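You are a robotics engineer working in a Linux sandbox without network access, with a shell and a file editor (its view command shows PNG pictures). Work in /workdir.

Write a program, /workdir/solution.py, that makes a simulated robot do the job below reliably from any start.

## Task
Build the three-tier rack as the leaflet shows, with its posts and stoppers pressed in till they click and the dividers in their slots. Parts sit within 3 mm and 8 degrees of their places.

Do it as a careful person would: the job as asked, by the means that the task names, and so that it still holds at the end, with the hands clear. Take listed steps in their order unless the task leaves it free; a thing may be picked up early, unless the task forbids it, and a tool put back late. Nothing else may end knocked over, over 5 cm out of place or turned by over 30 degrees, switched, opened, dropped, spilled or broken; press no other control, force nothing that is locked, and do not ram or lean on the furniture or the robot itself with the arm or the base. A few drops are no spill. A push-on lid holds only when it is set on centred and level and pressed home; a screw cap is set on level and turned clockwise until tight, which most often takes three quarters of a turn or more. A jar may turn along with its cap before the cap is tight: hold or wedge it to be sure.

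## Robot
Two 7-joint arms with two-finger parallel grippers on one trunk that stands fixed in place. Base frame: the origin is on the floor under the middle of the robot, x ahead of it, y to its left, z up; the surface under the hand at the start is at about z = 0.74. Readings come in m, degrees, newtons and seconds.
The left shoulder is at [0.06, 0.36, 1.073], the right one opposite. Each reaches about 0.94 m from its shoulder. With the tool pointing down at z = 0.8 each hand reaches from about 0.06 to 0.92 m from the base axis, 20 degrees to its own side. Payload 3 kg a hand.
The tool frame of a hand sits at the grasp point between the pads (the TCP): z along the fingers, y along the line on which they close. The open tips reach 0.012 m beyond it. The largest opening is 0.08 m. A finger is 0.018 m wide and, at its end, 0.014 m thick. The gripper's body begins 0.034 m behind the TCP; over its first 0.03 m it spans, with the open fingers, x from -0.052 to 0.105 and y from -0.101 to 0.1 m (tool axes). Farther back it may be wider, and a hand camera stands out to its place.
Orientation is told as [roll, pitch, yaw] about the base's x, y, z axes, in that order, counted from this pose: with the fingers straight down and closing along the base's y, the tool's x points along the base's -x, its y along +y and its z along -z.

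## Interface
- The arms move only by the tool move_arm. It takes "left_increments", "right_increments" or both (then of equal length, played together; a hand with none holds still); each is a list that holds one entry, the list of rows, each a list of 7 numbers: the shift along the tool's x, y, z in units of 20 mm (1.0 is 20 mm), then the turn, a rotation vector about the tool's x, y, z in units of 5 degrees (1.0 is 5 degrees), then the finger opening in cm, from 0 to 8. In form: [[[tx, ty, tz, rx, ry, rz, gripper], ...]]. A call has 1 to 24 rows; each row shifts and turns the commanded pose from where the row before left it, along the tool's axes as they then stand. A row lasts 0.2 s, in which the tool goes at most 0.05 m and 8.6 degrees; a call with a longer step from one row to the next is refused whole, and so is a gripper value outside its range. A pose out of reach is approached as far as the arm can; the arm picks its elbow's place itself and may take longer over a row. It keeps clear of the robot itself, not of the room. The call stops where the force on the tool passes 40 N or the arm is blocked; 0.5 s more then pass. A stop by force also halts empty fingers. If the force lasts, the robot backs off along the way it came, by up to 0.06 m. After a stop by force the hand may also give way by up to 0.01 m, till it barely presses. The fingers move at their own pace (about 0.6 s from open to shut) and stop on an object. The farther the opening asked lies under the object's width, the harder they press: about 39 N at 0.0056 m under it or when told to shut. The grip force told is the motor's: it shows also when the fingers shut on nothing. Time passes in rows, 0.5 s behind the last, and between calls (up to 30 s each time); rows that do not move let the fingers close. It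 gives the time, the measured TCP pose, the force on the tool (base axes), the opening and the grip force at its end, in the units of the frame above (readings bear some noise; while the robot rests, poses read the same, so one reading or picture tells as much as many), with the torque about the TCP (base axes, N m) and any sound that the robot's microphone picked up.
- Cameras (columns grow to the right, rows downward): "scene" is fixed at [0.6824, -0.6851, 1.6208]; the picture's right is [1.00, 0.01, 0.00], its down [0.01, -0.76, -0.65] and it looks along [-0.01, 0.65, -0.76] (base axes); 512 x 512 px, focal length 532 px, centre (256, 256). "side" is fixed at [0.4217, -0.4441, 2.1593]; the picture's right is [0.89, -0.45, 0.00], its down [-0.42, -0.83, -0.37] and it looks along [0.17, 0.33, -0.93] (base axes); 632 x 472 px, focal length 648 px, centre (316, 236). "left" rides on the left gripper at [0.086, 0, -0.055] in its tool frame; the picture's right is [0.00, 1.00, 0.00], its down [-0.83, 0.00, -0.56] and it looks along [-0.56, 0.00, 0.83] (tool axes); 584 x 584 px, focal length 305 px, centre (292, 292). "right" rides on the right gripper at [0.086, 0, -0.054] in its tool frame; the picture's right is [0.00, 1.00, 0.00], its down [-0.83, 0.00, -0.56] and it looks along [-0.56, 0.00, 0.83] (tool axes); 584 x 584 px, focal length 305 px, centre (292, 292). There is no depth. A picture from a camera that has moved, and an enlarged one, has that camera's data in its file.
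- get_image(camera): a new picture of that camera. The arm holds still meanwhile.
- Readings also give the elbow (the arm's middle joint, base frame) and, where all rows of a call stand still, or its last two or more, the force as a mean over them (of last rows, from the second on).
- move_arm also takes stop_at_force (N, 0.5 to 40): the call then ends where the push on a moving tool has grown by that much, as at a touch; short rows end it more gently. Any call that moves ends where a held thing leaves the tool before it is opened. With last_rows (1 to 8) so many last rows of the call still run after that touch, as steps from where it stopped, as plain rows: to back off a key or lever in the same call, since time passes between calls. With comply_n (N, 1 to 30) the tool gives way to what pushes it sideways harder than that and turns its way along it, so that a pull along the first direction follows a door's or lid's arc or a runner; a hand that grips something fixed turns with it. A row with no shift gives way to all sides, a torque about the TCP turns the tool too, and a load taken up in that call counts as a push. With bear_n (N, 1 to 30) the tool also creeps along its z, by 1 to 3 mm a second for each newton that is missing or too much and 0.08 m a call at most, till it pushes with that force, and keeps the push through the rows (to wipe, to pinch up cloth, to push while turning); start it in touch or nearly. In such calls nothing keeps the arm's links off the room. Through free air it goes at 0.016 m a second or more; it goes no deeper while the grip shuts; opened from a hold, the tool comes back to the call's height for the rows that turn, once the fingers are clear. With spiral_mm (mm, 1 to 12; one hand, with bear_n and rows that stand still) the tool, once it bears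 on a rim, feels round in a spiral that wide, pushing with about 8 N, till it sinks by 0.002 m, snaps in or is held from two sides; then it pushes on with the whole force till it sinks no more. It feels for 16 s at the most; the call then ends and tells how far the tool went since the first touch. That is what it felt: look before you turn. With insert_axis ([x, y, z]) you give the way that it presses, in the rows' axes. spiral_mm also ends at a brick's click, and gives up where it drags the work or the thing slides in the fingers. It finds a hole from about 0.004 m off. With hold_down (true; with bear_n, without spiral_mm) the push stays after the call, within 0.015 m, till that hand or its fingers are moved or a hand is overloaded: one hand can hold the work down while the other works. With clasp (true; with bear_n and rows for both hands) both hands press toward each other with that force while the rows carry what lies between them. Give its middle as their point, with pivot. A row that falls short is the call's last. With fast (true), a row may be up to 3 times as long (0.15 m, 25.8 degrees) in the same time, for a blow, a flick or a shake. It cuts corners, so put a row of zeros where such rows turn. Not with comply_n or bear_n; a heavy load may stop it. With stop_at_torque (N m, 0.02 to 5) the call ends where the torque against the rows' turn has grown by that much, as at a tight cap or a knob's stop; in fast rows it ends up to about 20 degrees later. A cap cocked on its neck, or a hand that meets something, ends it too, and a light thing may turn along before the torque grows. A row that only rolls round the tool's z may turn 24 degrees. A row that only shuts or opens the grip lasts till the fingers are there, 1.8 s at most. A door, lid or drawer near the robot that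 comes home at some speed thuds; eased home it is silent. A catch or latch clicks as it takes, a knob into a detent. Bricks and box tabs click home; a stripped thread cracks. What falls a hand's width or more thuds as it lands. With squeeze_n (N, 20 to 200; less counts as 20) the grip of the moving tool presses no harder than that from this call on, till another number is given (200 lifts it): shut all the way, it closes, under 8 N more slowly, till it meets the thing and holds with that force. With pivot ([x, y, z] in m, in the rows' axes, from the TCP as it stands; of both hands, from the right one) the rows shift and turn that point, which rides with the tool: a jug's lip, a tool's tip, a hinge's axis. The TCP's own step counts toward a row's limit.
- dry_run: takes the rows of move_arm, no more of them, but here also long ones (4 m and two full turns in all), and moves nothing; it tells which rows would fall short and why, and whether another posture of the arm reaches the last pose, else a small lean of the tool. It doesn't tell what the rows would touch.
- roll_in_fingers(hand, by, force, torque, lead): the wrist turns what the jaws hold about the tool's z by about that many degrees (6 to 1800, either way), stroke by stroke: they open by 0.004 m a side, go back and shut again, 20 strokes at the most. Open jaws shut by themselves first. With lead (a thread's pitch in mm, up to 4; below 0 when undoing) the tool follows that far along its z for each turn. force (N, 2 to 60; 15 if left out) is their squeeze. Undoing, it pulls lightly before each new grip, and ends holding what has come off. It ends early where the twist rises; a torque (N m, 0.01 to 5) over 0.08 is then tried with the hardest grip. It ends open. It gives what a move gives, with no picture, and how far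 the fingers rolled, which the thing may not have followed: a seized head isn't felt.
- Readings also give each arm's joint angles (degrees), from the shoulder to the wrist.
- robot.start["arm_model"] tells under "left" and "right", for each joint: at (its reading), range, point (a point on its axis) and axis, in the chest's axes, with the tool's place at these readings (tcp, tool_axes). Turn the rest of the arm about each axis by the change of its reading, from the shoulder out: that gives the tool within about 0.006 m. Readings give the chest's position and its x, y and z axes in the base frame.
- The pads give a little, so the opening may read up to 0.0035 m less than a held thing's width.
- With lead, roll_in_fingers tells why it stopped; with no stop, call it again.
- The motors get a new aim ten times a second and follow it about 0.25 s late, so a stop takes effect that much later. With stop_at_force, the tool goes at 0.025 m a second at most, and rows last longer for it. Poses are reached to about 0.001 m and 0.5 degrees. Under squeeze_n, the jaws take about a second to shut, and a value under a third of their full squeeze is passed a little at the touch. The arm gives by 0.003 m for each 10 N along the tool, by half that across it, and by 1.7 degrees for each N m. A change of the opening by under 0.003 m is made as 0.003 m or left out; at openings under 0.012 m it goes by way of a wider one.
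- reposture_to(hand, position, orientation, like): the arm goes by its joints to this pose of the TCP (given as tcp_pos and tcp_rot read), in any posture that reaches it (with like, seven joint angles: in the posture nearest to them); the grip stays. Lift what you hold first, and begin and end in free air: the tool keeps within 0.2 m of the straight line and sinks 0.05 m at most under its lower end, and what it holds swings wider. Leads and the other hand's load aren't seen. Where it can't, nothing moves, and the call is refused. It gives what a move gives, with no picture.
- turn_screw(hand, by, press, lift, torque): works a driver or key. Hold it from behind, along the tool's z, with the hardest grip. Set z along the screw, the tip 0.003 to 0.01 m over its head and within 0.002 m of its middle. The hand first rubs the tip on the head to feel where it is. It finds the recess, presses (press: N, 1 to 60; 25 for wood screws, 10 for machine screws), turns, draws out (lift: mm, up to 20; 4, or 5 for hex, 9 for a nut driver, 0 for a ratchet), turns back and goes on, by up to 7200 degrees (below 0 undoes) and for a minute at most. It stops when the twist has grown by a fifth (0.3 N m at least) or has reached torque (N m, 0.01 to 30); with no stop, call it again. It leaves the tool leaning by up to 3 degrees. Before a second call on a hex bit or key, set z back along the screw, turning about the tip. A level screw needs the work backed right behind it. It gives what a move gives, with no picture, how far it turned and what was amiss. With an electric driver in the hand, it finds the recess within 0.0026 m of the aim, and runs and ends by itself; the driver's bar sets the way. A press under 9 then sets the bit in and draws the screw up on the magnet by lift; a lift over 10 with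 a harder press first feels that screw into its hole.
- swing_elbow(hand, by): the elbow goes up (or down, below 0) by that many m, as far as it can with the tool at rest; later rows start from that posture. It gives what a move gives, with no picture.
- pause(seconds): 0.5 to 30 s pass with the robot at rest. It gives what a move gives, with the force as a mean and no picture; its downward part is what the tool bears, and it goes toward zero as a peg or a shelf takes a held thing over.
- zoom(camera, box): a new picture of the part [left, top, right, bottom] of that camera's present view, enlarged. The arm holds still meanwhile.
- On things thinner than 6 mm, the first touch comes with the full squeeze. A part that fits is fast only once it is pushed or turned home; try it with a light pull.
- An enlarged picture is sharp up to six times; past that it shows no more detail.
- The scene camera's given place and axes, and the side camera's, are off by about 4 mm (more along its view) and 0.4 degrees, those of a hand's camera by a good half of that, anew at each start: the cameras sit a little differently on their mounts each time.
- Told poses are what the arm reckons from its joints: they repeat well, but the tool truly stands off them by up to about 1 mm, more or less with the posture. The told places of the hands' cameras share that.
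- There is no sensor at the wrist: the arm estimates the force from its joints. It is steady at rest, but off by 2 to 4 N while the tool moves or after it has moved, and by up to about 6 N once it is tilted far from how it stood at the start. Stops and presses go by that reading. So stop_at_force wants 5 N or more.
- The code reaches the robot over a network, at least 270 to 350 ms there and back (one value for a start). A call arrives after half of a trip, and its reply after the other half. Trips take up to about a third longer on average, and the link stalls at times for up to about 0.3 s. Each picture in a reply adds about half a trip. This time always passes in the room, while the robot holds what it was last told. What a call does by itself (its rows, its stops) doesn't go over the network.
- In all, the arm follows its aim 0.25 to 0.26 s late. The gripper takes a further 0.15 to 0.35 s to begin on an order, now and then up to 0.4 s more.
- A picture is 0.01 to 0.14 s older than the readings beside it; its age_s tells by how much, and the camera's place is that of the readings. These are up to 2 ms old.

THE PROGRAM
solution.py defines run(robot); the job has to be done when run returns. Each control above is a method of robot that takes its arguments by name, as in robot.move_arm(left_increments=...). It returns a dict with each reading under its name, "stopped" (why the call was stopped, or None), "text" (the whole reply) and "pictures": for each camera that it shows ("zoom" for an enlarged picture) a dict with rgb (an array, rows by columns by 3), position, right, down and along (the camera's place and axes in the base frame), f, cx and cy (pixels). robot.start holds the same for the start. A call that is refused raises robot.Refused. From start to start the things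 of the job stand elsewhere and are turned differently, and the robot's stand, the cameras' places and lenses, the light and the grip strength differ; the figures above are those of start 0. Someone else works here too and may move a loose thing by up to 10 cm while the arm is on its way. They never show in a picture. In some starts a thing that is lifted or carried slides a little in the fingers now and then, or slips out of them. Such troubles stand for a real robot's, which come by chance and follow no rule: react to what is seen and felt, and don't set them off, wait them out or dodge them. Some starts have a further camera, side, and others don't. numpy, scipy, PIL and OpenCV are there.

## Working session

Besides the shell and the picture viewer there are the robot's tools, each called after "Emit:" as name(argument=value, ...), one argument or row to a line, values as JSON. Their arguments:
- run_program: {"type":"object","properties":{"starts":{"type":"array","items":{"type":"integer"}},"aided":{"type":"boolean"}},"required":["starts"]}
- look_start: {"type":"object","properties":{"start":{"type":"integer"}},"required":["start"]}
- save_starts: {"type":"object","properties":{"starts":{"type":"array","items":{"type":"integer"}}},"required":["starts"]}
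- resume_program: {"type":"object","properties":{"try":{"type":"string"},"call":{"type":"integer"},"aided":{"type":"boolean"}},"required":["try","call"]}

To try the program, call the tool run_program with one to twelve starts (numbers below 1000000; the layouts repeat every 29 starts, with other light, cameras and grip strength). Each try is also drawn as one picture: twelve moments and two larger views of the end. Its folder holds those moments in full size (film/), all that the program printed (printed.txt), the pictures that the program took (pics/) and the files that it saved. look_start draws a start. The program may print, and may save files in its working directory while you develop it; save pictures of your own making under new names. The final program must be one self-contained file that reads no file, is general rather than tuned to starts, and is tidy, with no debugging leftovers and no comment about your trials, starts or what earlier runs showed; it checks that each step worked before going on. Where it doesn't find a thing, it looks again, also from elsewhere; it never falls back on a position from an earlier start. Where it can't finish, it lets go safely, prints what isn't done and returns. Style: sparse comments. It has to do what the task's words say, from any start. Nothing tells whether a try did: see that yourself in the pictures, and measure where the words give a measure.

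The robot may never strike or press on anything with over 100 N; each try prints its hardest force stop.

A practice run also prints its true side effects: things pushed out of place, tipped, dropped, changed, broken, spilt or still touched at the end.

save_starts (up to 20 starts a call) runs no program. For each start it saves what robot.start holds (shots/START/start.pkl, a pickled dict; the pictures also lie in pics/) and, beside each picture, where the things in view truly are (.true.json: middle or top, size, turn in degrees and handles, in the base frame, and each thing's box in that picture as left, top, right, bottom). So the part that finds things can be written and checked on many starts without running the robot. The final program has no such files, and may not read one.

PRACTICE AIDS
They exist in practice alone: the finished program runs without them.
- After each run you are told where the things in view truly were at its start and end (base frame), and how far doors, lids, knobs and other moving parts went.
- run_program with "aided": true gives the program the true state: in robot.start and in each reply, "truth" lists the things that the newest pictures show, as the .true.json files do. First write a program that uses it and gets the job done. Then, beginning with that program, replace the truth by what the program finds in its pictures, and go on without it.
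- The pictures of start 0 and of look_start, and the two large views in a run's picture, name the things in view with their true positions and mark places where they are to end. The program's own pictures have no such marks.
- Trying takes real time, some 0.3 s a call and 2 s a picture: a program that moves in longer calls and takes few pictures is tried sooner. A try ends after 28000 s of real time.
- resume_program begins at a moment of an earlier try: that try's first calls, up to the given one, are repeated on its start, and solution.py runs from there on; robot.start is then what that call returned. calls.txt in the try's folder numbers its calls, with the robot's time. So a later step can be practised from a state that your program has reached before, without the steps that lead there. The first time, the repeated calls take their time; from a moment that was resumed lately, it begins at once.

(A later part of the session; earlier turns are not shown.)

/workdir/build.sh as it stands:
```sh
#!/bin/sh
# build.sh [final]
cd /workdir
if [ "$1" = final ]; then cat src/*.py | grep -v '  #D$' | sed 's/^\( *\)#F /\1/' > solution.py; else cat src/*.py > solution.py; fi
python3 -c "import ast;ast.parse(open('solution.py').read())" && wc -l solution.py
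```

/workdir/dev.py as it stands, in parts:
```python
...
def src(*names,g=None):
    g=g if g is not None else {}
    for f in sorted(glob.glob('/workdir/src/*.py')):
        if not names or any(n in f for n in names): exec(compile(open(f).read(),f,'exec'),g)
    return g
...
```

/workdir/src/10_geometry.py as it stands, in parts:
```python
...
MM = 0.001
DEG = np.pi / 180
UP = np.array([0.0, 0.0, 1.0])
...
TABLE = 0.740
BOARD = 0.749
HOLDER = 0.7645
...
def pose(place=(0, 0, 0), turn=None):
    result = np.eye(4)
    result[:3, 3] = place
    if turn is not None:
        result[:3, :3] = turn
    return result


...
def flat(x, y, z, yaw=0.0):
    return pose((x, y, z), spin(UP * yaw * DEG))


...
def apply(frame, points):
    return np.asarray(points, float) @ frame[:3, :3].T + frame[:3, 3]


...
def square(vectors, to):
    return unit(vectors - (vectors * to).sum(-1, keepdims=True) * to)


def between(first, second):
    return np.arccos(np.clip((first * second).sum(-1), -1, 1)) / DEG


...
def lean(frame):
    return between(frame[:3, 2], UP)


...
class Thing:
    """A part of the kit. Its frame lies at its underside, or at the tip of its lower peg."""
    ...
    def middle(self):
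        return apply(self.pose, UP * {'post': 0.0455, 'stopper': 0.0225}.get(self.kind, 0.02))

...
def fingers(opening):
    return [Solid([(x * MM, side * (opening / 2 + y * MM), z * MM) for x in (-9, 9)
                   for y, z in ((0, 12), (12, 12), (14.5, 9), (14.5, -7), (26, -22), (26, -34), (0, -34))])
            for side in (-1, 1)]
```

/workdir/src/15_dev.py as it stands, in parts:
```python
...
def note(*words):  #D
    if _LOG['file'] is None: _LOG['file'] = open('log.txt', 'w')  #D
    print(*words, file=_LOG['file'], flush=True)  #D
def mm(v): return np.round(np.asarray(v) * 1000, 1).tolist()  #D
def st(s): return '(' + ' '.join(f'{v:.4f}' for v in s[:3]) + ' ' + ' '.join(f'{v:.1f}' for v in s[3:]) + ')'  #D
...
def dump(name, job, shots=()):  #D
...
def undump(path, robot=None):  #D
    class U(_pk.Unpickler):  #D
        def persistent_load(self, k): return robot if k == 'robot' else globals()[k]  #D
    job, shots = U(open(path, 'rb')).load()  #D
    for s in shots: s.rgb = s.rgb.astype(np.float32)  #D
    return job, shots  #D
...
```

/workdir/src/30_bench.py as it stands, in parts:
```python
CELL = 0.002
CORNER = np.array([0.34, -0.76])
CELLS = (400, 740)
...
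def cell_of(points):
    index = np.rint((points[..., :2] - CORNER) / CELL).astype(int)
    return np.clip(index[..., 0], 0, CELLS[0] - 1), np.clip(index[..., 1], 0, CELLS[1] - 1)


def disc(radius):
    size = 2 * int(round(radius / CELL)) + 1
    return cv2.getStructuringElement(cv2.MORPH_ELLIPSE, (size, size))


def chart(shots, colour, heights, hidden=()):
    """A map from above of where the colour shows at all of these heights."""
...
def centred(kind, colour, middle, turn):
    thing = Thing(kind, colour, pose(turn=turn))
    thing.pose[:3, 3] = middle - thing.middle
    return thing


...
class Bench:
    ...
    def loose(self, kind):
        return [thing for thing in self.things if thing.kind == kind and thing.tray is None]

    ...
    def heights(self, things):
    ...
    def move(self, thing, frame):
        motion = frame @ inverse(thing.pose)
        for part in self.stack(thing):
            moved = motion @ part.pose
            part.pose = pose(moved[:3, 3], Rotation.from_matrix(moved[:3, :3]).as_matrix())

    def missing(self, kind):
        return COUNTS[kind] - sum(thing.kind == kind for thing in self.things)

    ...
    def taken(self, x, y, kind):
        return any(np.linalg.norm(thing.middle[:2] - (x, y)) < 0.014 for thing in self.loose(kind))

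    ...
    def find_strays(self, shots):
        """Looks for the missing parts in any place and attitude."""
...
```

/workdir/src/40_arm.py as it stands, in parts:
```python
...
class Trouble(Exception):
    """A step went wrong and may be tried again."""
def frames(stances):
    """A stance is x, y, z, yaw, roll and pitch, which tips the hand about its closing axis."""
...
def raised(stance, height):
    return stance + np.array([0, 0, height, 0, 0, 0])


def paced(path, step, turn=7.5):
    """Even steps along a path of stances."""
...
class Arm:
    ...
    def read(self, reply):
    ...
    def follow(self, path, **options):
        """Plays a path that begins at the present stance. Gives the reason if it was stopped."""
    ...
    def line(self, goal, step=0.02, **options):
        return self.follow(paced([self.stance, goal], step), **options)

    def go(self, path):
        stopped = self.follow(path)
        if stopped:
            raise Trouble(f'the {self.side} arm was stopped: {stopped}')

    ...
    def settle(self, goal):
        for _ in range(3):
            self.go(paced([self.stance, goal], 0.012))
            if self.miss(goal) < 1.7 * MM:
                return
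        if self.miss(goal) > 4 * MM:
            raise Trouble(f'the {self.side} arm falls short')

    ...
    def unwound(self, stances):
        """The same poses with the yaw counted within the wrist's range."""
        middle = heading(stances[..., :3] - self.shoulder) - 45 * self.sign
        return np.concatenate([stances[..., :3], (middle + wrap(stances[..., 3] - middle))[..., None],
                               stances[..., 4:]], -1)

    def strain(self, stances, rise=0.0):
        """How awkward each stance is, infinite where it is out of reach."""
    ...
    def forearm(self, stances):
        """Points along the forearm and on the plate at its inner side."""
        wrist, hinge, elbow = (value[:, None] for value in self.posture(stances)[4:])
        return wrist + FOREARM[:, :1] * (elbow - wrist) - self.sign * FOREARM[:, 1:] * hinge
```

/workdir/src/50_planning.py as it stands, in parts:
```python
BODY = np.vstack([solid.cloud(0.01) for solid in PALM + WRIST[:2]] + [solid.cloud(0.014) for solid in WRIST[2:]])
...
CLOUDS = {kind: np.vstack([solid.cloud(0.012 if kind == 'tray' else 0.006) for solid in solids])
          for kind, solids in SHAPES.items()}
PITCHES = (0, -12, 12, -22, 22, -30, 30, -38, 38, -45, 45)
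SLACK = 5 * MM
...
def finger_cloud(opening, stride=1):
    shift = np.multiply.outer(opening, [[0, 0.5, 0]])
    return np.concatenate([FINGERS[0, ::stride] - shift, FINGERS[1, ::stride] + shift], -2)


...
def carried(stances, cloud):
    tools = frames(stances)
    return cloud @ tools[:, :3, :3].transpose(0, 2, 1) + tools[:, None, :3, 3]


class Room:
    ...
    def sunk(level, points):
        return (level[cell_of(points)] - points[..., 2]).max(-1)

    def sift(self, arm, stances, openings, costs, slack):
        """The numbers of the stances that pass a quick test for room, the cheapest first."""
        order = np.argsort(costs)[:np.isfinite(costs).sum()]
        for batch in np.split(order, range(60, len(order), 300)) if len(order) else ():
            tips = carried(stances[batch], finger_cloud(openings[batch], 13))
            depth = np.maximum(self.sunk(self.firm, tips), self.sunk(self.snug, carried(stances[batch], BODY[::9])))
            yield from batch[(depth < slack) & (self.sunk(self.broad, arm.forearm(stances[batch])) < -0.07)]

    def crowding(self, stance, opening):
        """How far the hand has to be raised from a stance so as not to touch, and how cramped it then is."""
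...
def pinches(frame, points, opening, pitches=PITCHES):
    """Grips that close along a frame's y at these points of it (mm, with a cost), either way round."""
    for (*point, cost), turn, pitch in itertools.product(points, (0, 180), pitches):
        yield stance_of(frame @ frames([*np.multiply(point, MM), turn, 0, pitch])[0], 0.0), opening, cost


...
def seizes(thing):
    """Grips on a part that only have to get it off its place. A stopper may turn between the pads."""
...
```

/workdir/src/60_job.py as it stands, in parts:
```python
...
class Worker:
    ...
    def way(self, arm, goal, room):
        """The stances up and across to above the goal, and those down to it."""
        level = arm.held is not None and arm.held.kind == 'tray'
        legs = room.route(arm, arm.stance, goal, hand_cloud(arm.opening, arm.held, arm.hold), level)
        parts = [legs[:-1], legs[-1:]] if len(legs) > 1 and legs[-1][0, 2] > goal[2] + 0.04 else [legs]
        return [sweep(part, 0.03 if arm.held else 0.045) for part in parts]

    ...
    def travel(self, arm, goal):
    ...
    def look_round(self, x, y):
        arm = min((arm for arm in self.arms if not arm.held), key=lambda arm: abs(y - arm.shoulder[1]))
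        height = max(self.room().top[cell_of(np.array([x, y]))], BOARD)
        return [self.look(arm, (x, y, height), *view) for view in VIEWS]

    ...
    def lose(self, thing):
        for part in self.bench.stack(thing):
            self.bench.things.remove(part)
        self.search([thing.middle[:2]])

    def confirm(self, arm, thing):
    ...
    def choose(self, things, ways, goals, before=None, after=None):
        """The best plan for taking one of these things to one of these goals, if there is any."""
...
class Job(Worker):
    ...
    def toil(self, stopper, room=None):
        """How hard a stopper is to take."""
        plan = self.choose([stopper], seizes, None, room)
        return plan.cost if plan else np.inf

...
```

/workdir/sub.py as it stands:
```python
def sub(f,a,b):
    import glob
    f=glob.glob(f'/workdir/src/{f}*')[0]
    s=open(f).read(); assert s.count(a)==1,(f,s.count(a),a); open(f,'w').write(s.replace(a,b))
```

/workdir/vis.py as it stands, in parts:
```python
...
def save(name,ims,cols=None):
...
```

View /tmp/a.jpg

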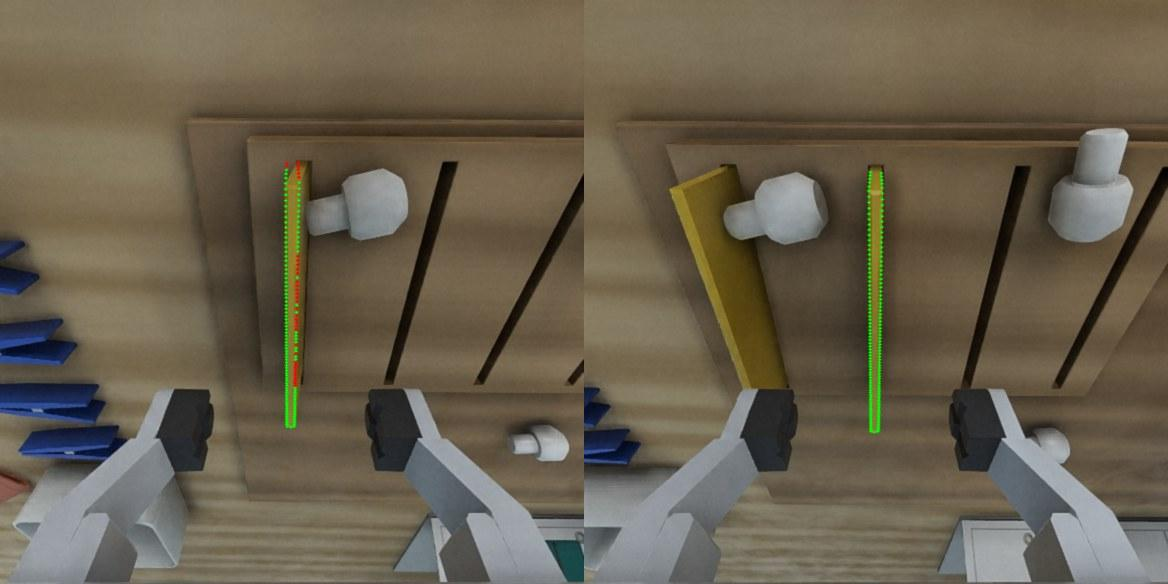

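```bash
cd /workdir; cp -r src /tmp/src_016; cat > /tmp/e.py <<'EOF'
from sub import sub
sub('50','''def squared(thing, yaw):''','''def presses(thing):
    """Ways to rest the shut fingers on a part that lies: the stance and a cost."""
    cloud, long = apply(thing.pose, CLOUDS[thing.kind]), thing.pose[:3, 0 if thing.kind == 'divider' else 2]
    for along in (0,) if thing.kind == 'stopper' else (0, -0.02, 0.02, -0.035, 0.035):
        point = thing.middle + along * long
        point[2] = cloud[np.linalg.norm(cloud[:, :2] - point[:2], axis=1) < 0.01, 2].max()
        for yaw, pitch in itertools.product(range(0, 360, 15), PITCHES):
            edge = apply(frames([0, 0, 0, yaw, 0, pitch])[0], (-0.009 * np.sign(pitch), 0, 0.012))
            yield np.array([*point - edge, yaw, 0, pitch]), 30 * abs(along)


def dragged(arm, thing, shift, room):
    """The cost and the stance of the best press with which an arm can drag a part this far."""
    stances, costs = (np.array(values) for values in zip(*presses(thing)))
    stances, shift = arm.unwound(stances), np.pad(shift, (0, 3))
    costs = costs + np.maximum(arm.strain(stances, 0.05), arm.strain(stances + shift, 0.05))
    best = np.inf, None
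    for k in room.sift(arm, stances, np.zeros(len(costs)), costs, MM):
        if costs[k] >= best[0]:
            break
        path = paced([stances[k], stances[k] + shift], 0.015)
        rise, cost = np.max([room.crowding(stance, 0.0) for stance in path], axis=0)
        if rise < MM and costs[k] + cost < best[0] and room.sunk(room.broad, arm.forearm(path)).max() < -0.07:
            best = costs[k] + cost, stances[k]
    return best


def squared(thing, yaw):''')
sub('60','''    def pass_over(self, giver, goals):''','''    def drag(self, arm, thing, press, shift):
        """Slides a part along under the shut fingers."""
        arm.opening = 0.0
        self.travel(arm, raised(press, 0.03))
        arm.settle(raised(press, 0.012))
        arm.line(raised(press, -0.012), 0.002, stop_at_force=7)
        start = raised(arm.stance, -2.5 * MM)
        arm.follow(np.vstack([arm.stance, paced([start, start + np.pad(shift, (0, 3))], 0.005)]), stop_at_force=20)
        self.bench.move(thing, pose((arm.stance - start)[:3] * (1, 1, 0)) @ thing.pose)
        arm.go(paced([arm.stance, raised(arm.stance, 0.04)], 0.01))
        if not self.bench.confirm(self.look_round(*thing.middle[:2]), thing):
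            self.lose(thing)
            raise Trouble(f'the {thing} did not follow the fingers')

    def pass_over(self, giver, goals):''')
sub('60','''    def clear_stoppers(self):''','''    def work_free(self, thing):
        """Drags a part that no grip fits toward where there is more room."""
        room, cloud = self.room(thing), apply(thing.pose, CLOUDS[thing.kind])
        level = np.where(self.bench.bare, cv2.erode(room.top, disc(0.003)), np.inf)
        around = cv2.blur(room.top, (101, 101))
        moves = []
        for bearing in range(0, 360, 15):
            for reach in range(1, 16):
                shift = flat(0, 0, 0, bearing)[:3, 0] * reach / 100
                if room.sunk(level, cloud + shift) > max(room.sunk(level, cloud), 0) + 2 * MM:
                    break
                if reach in (2, 4, 7, 11, 15):
                    ghost = Thing(thing.kind, thing.colour, pose(shift) @ thing.pose)
                    gain = around[cell_of(thing.middle)] - around[cell_of(ghost.middle)]
                    moves.append((min(self.toil(ghost, room), 9) + reach / 10 - 60 * gain, shift))
        note('work free', thing, len(moves), [(round(float(c), 1), mm(s)[:2]) for c, s in sorted(moves, key=lambda m: m[0])[:5]])  #D
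        for cost, shift in sorted(moves, key=lambda move: move[0])[:12]:
            (_, press), arm = min(((dragged(arm, thing, shift, room), arm) for arm in self.arms), key=lambda way: way[0][0])
            if press is not None and cost < 9:
                note('   drag', arm.side, st(press), mm(shift))  #D
                return self.drag(arm, thing, press, shift)

    def clear_stoppers(self):''')
sub('60','''        fallen = [thing for thing in things if not thing.upright and kind != 'stopper']
''','''        fallen = [thing for thing in things if not thing.upright and kind != 'tray']
        for thing in fallen * 3:
            if self.choose(fallen, seizes, None):
                break
            self.work_free(thing)
        fallen *= kind != 'stopper'
''')
sub('60','''even = (cv2.dilate(top, disc(size + 0.002)) - top < MM)''','''even = (cv2.dilate(top, disc(size + 0.008)) - top < MM)''')
sub('30','''            for thing, score in sorted(results, key=lambda result: -result[1]):
                if score < 0.5:''','''            floor = cv2.erode(self.heights(self.things), disc(0.004))
            for thing, score in sorted(results, key=lambda result: -result[1]):
                if score < 0.5 or thing.middle[2] < floor[cell_of(thing.middle)] - 4 * MM:''')
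EOF
python3 /tmp/e.py; cat > t_drag.py <<'EOF'
from dev import *
import time,sys
G=src(); globals().update(G)
job,shots=undump('runs/016_start75/search048_1.pkl')
import os; os.chdir('/tmp')
job.bench.find_strays(shots)
t=job.bench.loose('divider')[0]; print(t.middle, lean(t.pose), job.toil(t))
G['Worker'].drag=lambda self,arm,thing,press,shift: print('DRAG',arm.side,st(press),shift)
t0=time.time(); job.work_free(t); print(time.time()-t0)
print(open('log.txt').read())
print([ (a.side, st(a.stance), a.time) for a in job.arms])
EOF
python3 t_drag.py; tail -n +1 runs/016_start75/calls.txt | awk 'NR>1' | grep -n ' 10[01][0-9]\.' | head -20
```

```text
[ 0.6479 -0.1757  0.7503] 85.0581152321152 inf
DRAG left (0.6313 -0.1762 0.7673 -150.0 0.0 22.0) [-0.0676 -0.0181  0.    ]
0.8714780807495117
   stray divider 2957 [ 0.6443 -0.1795  0.7716] [120.0, 56.0, 76.0] 0.91 [ 0.6479 -0.1757  0.7503] lean 85
work free yellow divider 32 [(0.3, [-67.6, -18.1]), (0.8, [-70.0, 0.0]), (8.3, [-28.3, -28.3]), (8.5, [-0.0, -20.0]), (8.5, [-34.6, -20.0])]
   drag left (0.6313 -0.1762 0.7673 -150.0 0.0 22.0) [-67.6, -18.1, 0.0]

[('left', '(0.5998 0.5700 1.1100 -0.1 0.0 0.0)', 1005.2), ('right', '(0.5940 -0.1622 1.0400 170.0 -0.1 25.0)', 1006.7)]
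457:458 1000.6 s move_arm
458:459 1000.9 s get_image
459:460 1005.2 s move_arm
460:461 1006.7 s reposture_to
461:462 1007.0 s get_image
462:463 1013.6 s move_arm
463:464 1013.9 s get_image
464:465 1018.2 s move_arm
465:466 1019.8 s reposture_to
```

```bash
cd /workdir; sed -i 's/key=lambda m: m\[0\])\[:5\]\])  #D/key=lambda m: m[0])[:NN]])  #D/' src/60_job.py; sed -i 's/^job.bench.find_strays/G["NN"]=40\njob.bench.find_strays/' t_drag.py; python3 t_drag.py; sed -i 's/\[:NN\]/[:5]/' src/60_job.py; python3 - <<'EOF'
from dev import *
G=src(); globals().update(G)
job,shots=undump('runs/016_start75/search048_1.pkl')
for t in job.bench.loose('stopper'): print(t.middle)
print(job.bench.kit.pose[:2,3], np.argwhere(job.bench.bare[:,300]).min()*CELL+CORNER[0])
EOF
```

```text
[ 0.6479 -0.1757  0.7503] 85.0581152321152 inf
DRAG left (0.6313 -0.1762 0.7673 -150.0 0.0 22.0) [-0.0676 -0.0181  0.    ]
1.1207771301269531
   stray divider 2957 [ 0.6443 -0.1795  0.7716] [120.0, 56.0, 76.0] 0.91 [ 0.6479 -0.1757  0.7503] lean 85
work free yellow divider 32 [(0.3, [-67.6, -18.1]), (0.8, [-70.0, 0.0]), (8.3, [-28.3, -28.3]), (8.5, [-0.0, -20.0]), (8.5, [-34.6, -20.0]), (8.5, [-5.2, -19.3]), (8.6, [-10.0, -17.3]), (8.6, [5.2, -19.3]), (8.6, [-14.1, -14.1]), (8.7, [-17.3, -10.0]), (8.7, [10.0, -17.3]), (8.7, [-38.6, -10.4]), (8.8, [14.1, -14.1]), (8.8, [34.6, -20.0]), (8.9, [-19.3, -5.2]), (8.9, [-40.0, 0.0]), (9.0, [-20.0, 0.0]), (9.0, [17.3, -10.0]), (9.1, [67.6, -18.1]), (9.2, [-19.3, 5.2]), (9.2, [38.6, -10.4]), (9.3, [19.3, -5.2]), (9.4, [20.0, 0.0]), (9.6, [150.0, 0.0]), (9.6, [40.0, 0.0]), (9.7, [19.3, 5.2]), (9.7, [110.0, 0.0]), (9.8, [70.0, 0.0]), (10.0, [38.6, 10.4]), (10.5, [144.9, 38.8]), (10.5, [67.6, 18.1]), (10.6, [106.3, 28.5])]
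   drag left (0.6313 -0.1762 0.7673 -150.0 0.0 22.0) [-67.6, -18.1, 0.0]

[('left', '(0.5998 0.5700 1.1100 -0.1 0.0 0.0)', 1005.2), ('right', '(0.5940 -0.1622 1.0400 170.0 -0.1 25.0)', 1006.7)]
[ 0.7575 -0.2254  0.76  ]
[ 0.5858 -0.276   0.7739]
[0.5341 0.1165 0.7511]
[ 0.5884 -0.376   0.7715]
[ 0.5967 -0.0531] 0.34
```

```bash
cd /workdir; python3 - <<'EOF'
from dev import *
G=src(); globals().update(G)
ims=[]
for s in (58,59,62,75,79,86):
    job,_=undump(sorted(glob.glob(f'runs/016_start{s}/job*.pkl'))[0])
    b=job.bench; top=b.heights(b.things)
    im=np.dstack([b.bare*120]*3).astype(np.uint8); im[...,0]+=(np.clip((top-TABLE)/0.03,0,1)*130).astype(np.uint8)
    ims.append(im[::-1,::-1])
Image.fromarray(np.vstack([np.hstack(ims[:2]),np.hstack(ims[2:4]),np.hstack(ims[4:])])).resize((1110,900)).save('/tmp/a.jpg')
EOF
```

```text
(no output)
```

View /tmp/a.jpg

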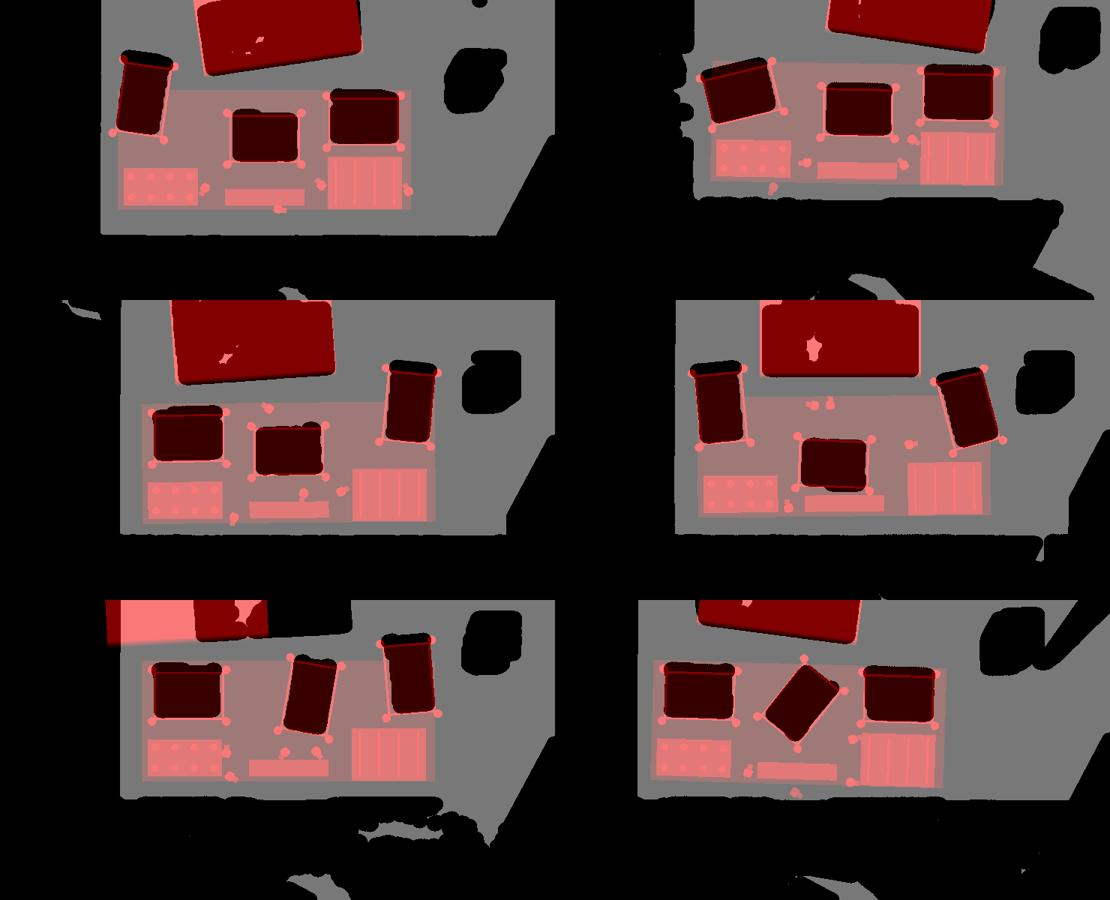

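```bash
cd /workdir; cat > /tmp/e.py <<'EOF'
from sub import sub
sub('50','''        points = [(side * x, 0, 7, abs(x - 35) / 20) for side in (-1, 1) for x in (25, 35, 45)]
        for opening, cost in ((0.054, 0), (0.046, 1)):
            for stance, _, extra in pinches(face, points, opening, (0, -12, 12)):
                yield stance, opening, cost + extra + abs(stance[5]) / 12
''','''        for (opening, cost), pitch in itertools.product(((0.054, 0), (0.046, 1)), PITCHES[:7]):
            points = [(side * x, 0, tips(pitch) / MM - 2, cost + abs(x - 40) / 20 + abs(pitch) / 12)
                      for side in (-1, 1) for x in (30, 40, 50)]
            yield from pinches(face, points, opening, [pitch])
''')
sub('50','''def fan(thing, points, yaws, opening):''','''def tips(pitch):
    """How far the fingers reach below the grasp point."""
    return 0.012 * np.cos(pitch * DEG) + 0.009 * abs(np.sin(pitch * DEG))


def fan(thing, points, yaws, opening):''')
sub('50','''        tips = 0.012 * np.cos(pitch * DEG) + 0.009 * abs(np.sin(pitch * DEG))
        rise = 0 if thing.upright else max(tips + 1.6''','''        rise = 0 if thing.upright else max(tips(pitch) + 1.6''')
sub('50','def tips(pitch):','def overhang(pitch):'); sub('50','tips(pitch) / MM','overhang(pitch) / MM'); sub('50','max(tips(pitch)','max(overhang(pitch)')
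sub('50','''def pinches(frame, points, opening, pitches=PITCHES):''','''def pinches(frame, points, opening, pitches=PITCHES):''')
sub('30','''        seen = (chart(shots, 'wood', (TABLE,), self.things) > 0.5).astype(np.uint8)
        self.bare = cv2.morphologyEx(seen, cv2.MORPH_CLOSE, disc(0.02)) > 0
''','''        seen = (chart(shots, 'wood', (TABLE,), self.things) > 0.5) | (np.abs(self.heights([]) - BOARD) < MM)
        self.bare = cv2.morphologyEx(seen.astype(np.uint8), cv2.MORPH_CLOSE, disc(0.02))
''')
sub('30','''self.bare = np.zeros(CELLS, bool)''','''self.bare = np.zeros(CELLS, np.uint8)''')
sub('60','''        even &= (top < HOLDER + MM) & (cv2.erode(self.bench.bare.astype(np.uint8), disc(0.014)) > 0)
''','''        even &= ((top < BOARD + MM) | (np.abs(top - HOLDER) < MM)) & (cv2.erode(self.bench.bare, disc(0.014)) > 0)
''')
sub('60','''        level = np.where(self.bench.bare, cv2.erode(room.top, disc(0.003)), np.inf)
        around = cv2.blur(room.top, (101, 101))
''','''        level, around = cv2.erode(room.top, disc(0.003)), cv2.blur(room.top, (101, 101))
        inside = cv2.erode(self.bench.bare, disc(0.04))
''')
sub('60','''                if reach in (2, 4, 7, 11, 15):
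                    ghost = Thing(thing.kind, thing.colour, pose(shift) @ thing.pose)
                    gain = around[cell_of(thing.middle)] - around[cell_of(ghost.middle)]
                    moves.append((min(self.toil(ghost, room), 9) + reach / 10 - 60 * gain, shift))
''','''                ghost = Thing(thing.kind, thing.colour, pose(shift) @ thing.pose)
                if reach in (2, 4, 7, 11, 15) and inside[cell_of(ghost.middle)]:
                    gain = around[cell_of(thing.middle)] - around[cell_of(ghost.middle)]
                    uneven = np.ptp(level[cell_of(cloud + shift)]) > 3 * MM
                    moves.append((min(self.toil(ghost, room) + 3 * uneven, 9) + reach / 10 - 60 * gain, shift))
''')
sub('30','''                elif self.missing(kind) and not self.taken(*thing.middle[:2], kind):
                    self.things.append(thing)
''','''                elif self.missing(kind) and not self.taken(*thing.middle[:2], kind):
                    self.things.append(levelled(thing, floor) if kind == 'divider' else thing)
''')
sub('30','''def resting(thing, shift''','''def levelled(divider, floor):
    """A fallen divider laid flat, if it is nearly so and the floor under it is even."""
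    under = floor[cell_of(apply(divider.pose, divider.solids[0].cloud(0.006)))]
    if between(divider.pose[:3, 1] * np.sign(divider.pose[2, 1]), UP) > 10 or np.ptp(under) > MM:
        return divider
    long = square(divider.pose[:3, 0], UP)
    middle = np.append(divider.middle[:2], under.max() + 1.9 * MM)
    return centred('divider', 'yellow', middle, np.column_stack([long, UP, np.cross(long, UP)]))


def resting(thing, shift''')
EOF
python3 /tmp/e.py; sed -i 's/^job.bench.find_strays/job.bench.bare=cv2.morphologyEx((job.bench.bare|(np.abs(job.bench.heights([])-BOARD)<MM)).astype(np.uint8),cv2.MORPH_CLOSE,disc(0.02))\njob.bench.find_strays/' t_drag.py; sed -i 's/\[:5\]\])  #D/[:8]])  #D/' src/60_job.py; python3 t_drag.py
```

```text
[ 0.6479 -0.1757  0.7509] 90.0 inf
DRAG left (0.6313 -0.1762 0.7673 -150.0 0.0 22.0) [-0.0676 -0.0181  0.    ]
2.052881956100464
   stray divider 2957 [ 0.6443 -0.1795  0.7716] [120.0, 56.0, 76.0] 0.91 [ 0.6479 -0.1757  0.7503] lean 85
work free yellow divider 32 [(2.9, [-67.6, -18.1]), (3.1, [-70.0, 0.0]), (6.6, [-40.0, 0.0]), (8.3, [-28.3, -28.3]), (8.5, [-0.0, -20.0]), (8.5, [-34.6, -20.0]), (8.5, [-5.2, -19.3]), (8.6, [-10.0, -17.3])]
   drag left (0.6313 -0.1762 0.7673 -150.0 0.0 22.0) [-67.6, -18.1, 0.0]

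[('left', '(0.5998 0.5700 1.1100 -0.1 0.0 0.0)', 1005.2), ('right', '(0.5940 -0.1622 1.0400 170.0 -0.1 25.0)', 1006.7)]
```

```bash
cd /workdir; cat >> t_drag.py <<'EOF'
room=job.room(t)
for sh in ([0.15,0,0],[0.11,0,0],[0.145,0.039,0]):
  g=Thing('divider','yellow',pose(sh)@t.pose)
  for arm in job.arms:
    P,O,C=(np.array(v) for v in zip(*seizes(g))); P=arm.unwound(P); S=arm.strain(P,0.05)
    ok=np.isfinite(S)
    tips=room.sunk(room.firm,carried(P,finger_cloud(O,13)))<SLACK; body=room.sunk(room.snug,carried(P,BODY[::9]))<SLACK; fa=room.sunk(room.broad,arm.forearm(P))<-0.07
    print(sh,arm.side,len(P),ok.sum(),(ok&tips).sum(),(ok&body).sum(),(ok&fa).sum(),(ok&tips&body).sum(),(ok&tips&body&fa).sum())
EOF
python3 t_drag.py | tail -6
```

```text
[0.15, 0, 0] left 168 0 0 0 0 0 0
[0.15, 0, 0] right 168 68 32 18 0 18 0
[0.11, 0, 0] left 168 8 8 0 0 0 0
[0.11, 0, 0] right 168 96 93 0 0 0 0
[0.145, 0.039, 0] left 168 4 0 0 0 0 0
[0.145, 0.039, 0] right 168 80 36 8 0 8 0
```

```bash
cd /workdir; python3 - <<'EOF'
from dev import *
G=src(g={'__name__':'sol'}); globals().update({k:v for k,v in G.items() if k!='__name__'})
job,shots=undump('runs/016_start75/search048_1.pkl',object())
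job.bench.bare=cv2.morphologyEx((job.bench.bare|(np.abs(job.bench.heights([])-BOARD)<MM)).astype(np.uint8),cv2.MORPH_CLOSE,disc(0.02))
job.bench.find_strays(shots)
dump('runs/016_start75/job1007',job)
print(undump('runs/016_start75/job1007.pkl')[0].bench.loose('divider')[0].middle)
EOF
sed -i "s#^DROPS, SEED, RESUME = .*#DROPS, SEED, RESUME = {}, 0, '/workdir/runs/016_start75'  \#D#" src/15_dev.py; tail -1 src/15_dev.py; ./build.sh
```

```text
[ 0.6479 -0.1757  0.7509]
DROPS, SEED, RESUME = {}, 0, '/workdir/runs/016_start75'  #D
2159 solution.py
```

Emit:
resume_program(
  try="016_start75",
  call=462,
)

```text
start 75: the program ran to its end; ended at 1429 s after 186 calls; force stops 0; side effects: none; picture: runs/017_start75/film.png
truly, at the start (base frame, m): lavender rack tray middle [0.703, -0.024, 0.769], turned -92.0 degrees; pink rack tray middle [0.851, 0.275, 0.769], turned 5.0 degrees; teal rack tray middle [0.843, -0.384, 0.769], turned 15.0 degrees; yellow divider middle [0.636, -0.243, 0.769], turned -89.0 degrees; yellow divider middle [0.636, -0.295, 0.769], turned -89.0 degrees; yellow divider middle [0.637, -0.347, 0.769], turned -89.0 degrees; yellow divider middle [0.637, -0.399, 0.769], turned -89.0 degrees; white rack post middle [0.593, 0.302, 0.796], turned -179.0 degrees; white rack post middle [0.594, 0.25, 0.796], turned -179.0 degrees; white rack post middle [0.594, 0.198, 0.796], turned -179.0 degrees; white rack post middle [0.595, 0.146, 0.796], turned -179.0 degrees; white rack post middle [0.648, 0.302, 0.796], turned -179.0 degrees; white rack post middle [0.649, 0.25, 0.796], turned -179.0 degrees; white rack post middle [0.649, 0.198, 0.796], turned -179.0 degrees; white rack post middle [0.65, 0.146, 0.796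], turned -179.0 degrees; white corner stopper middle [0.859, 0.033, 0.76], turned 75.0 degrees
truly, at the end (base frame, m): lavender rack tray middle [0.686, -0.012, 0.769], turned -84.0 degrees; pink rack tray middle [0.686, -0.011, 0.874], turned -84.0 degrees; teal rack tray middle [0.686, -0.011, 0.979], turned 96.0 degrees; yellow divider middle [0.689, -0.042, 0.773], turned -84.0 degrees; yellow divider middle [0.683, 0.02, 0.773], turned -84.0 degrees; yellow divider middle [0.689, -0.042, 0.983], turned -84.0 degrees; yellow divider middle [0.683, 0.019, 0.983], turned -84.0 degrees; white rack post middle [0.744, 0.094, 0.821], turned -170.0 degrees; white rack post middle [0.628, -0.117, 0.926], turned -172.0 degrees; white rack post middle [0.765, -0.102, 0.926], turned 172.0 degrees; white rack post middle [0.628, -0.117, 0.821], turned -171.0 degrees; white rack post middle [0.607, 0.079, 0.821], turned -173.0 degrees; white rack post middle [0.744, 0.094, 0.926], turned -172.0 degrees; white rack post middle [0.607, 0.08, 0.926], turned -174.0 degrees; white rack post middle [0.765, -0.103, 0.821], turned -174.0 degrees; white corner stopper middle [0.607, 0.08, 1.002], turned -162.0 degrees
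The rack is built.
```

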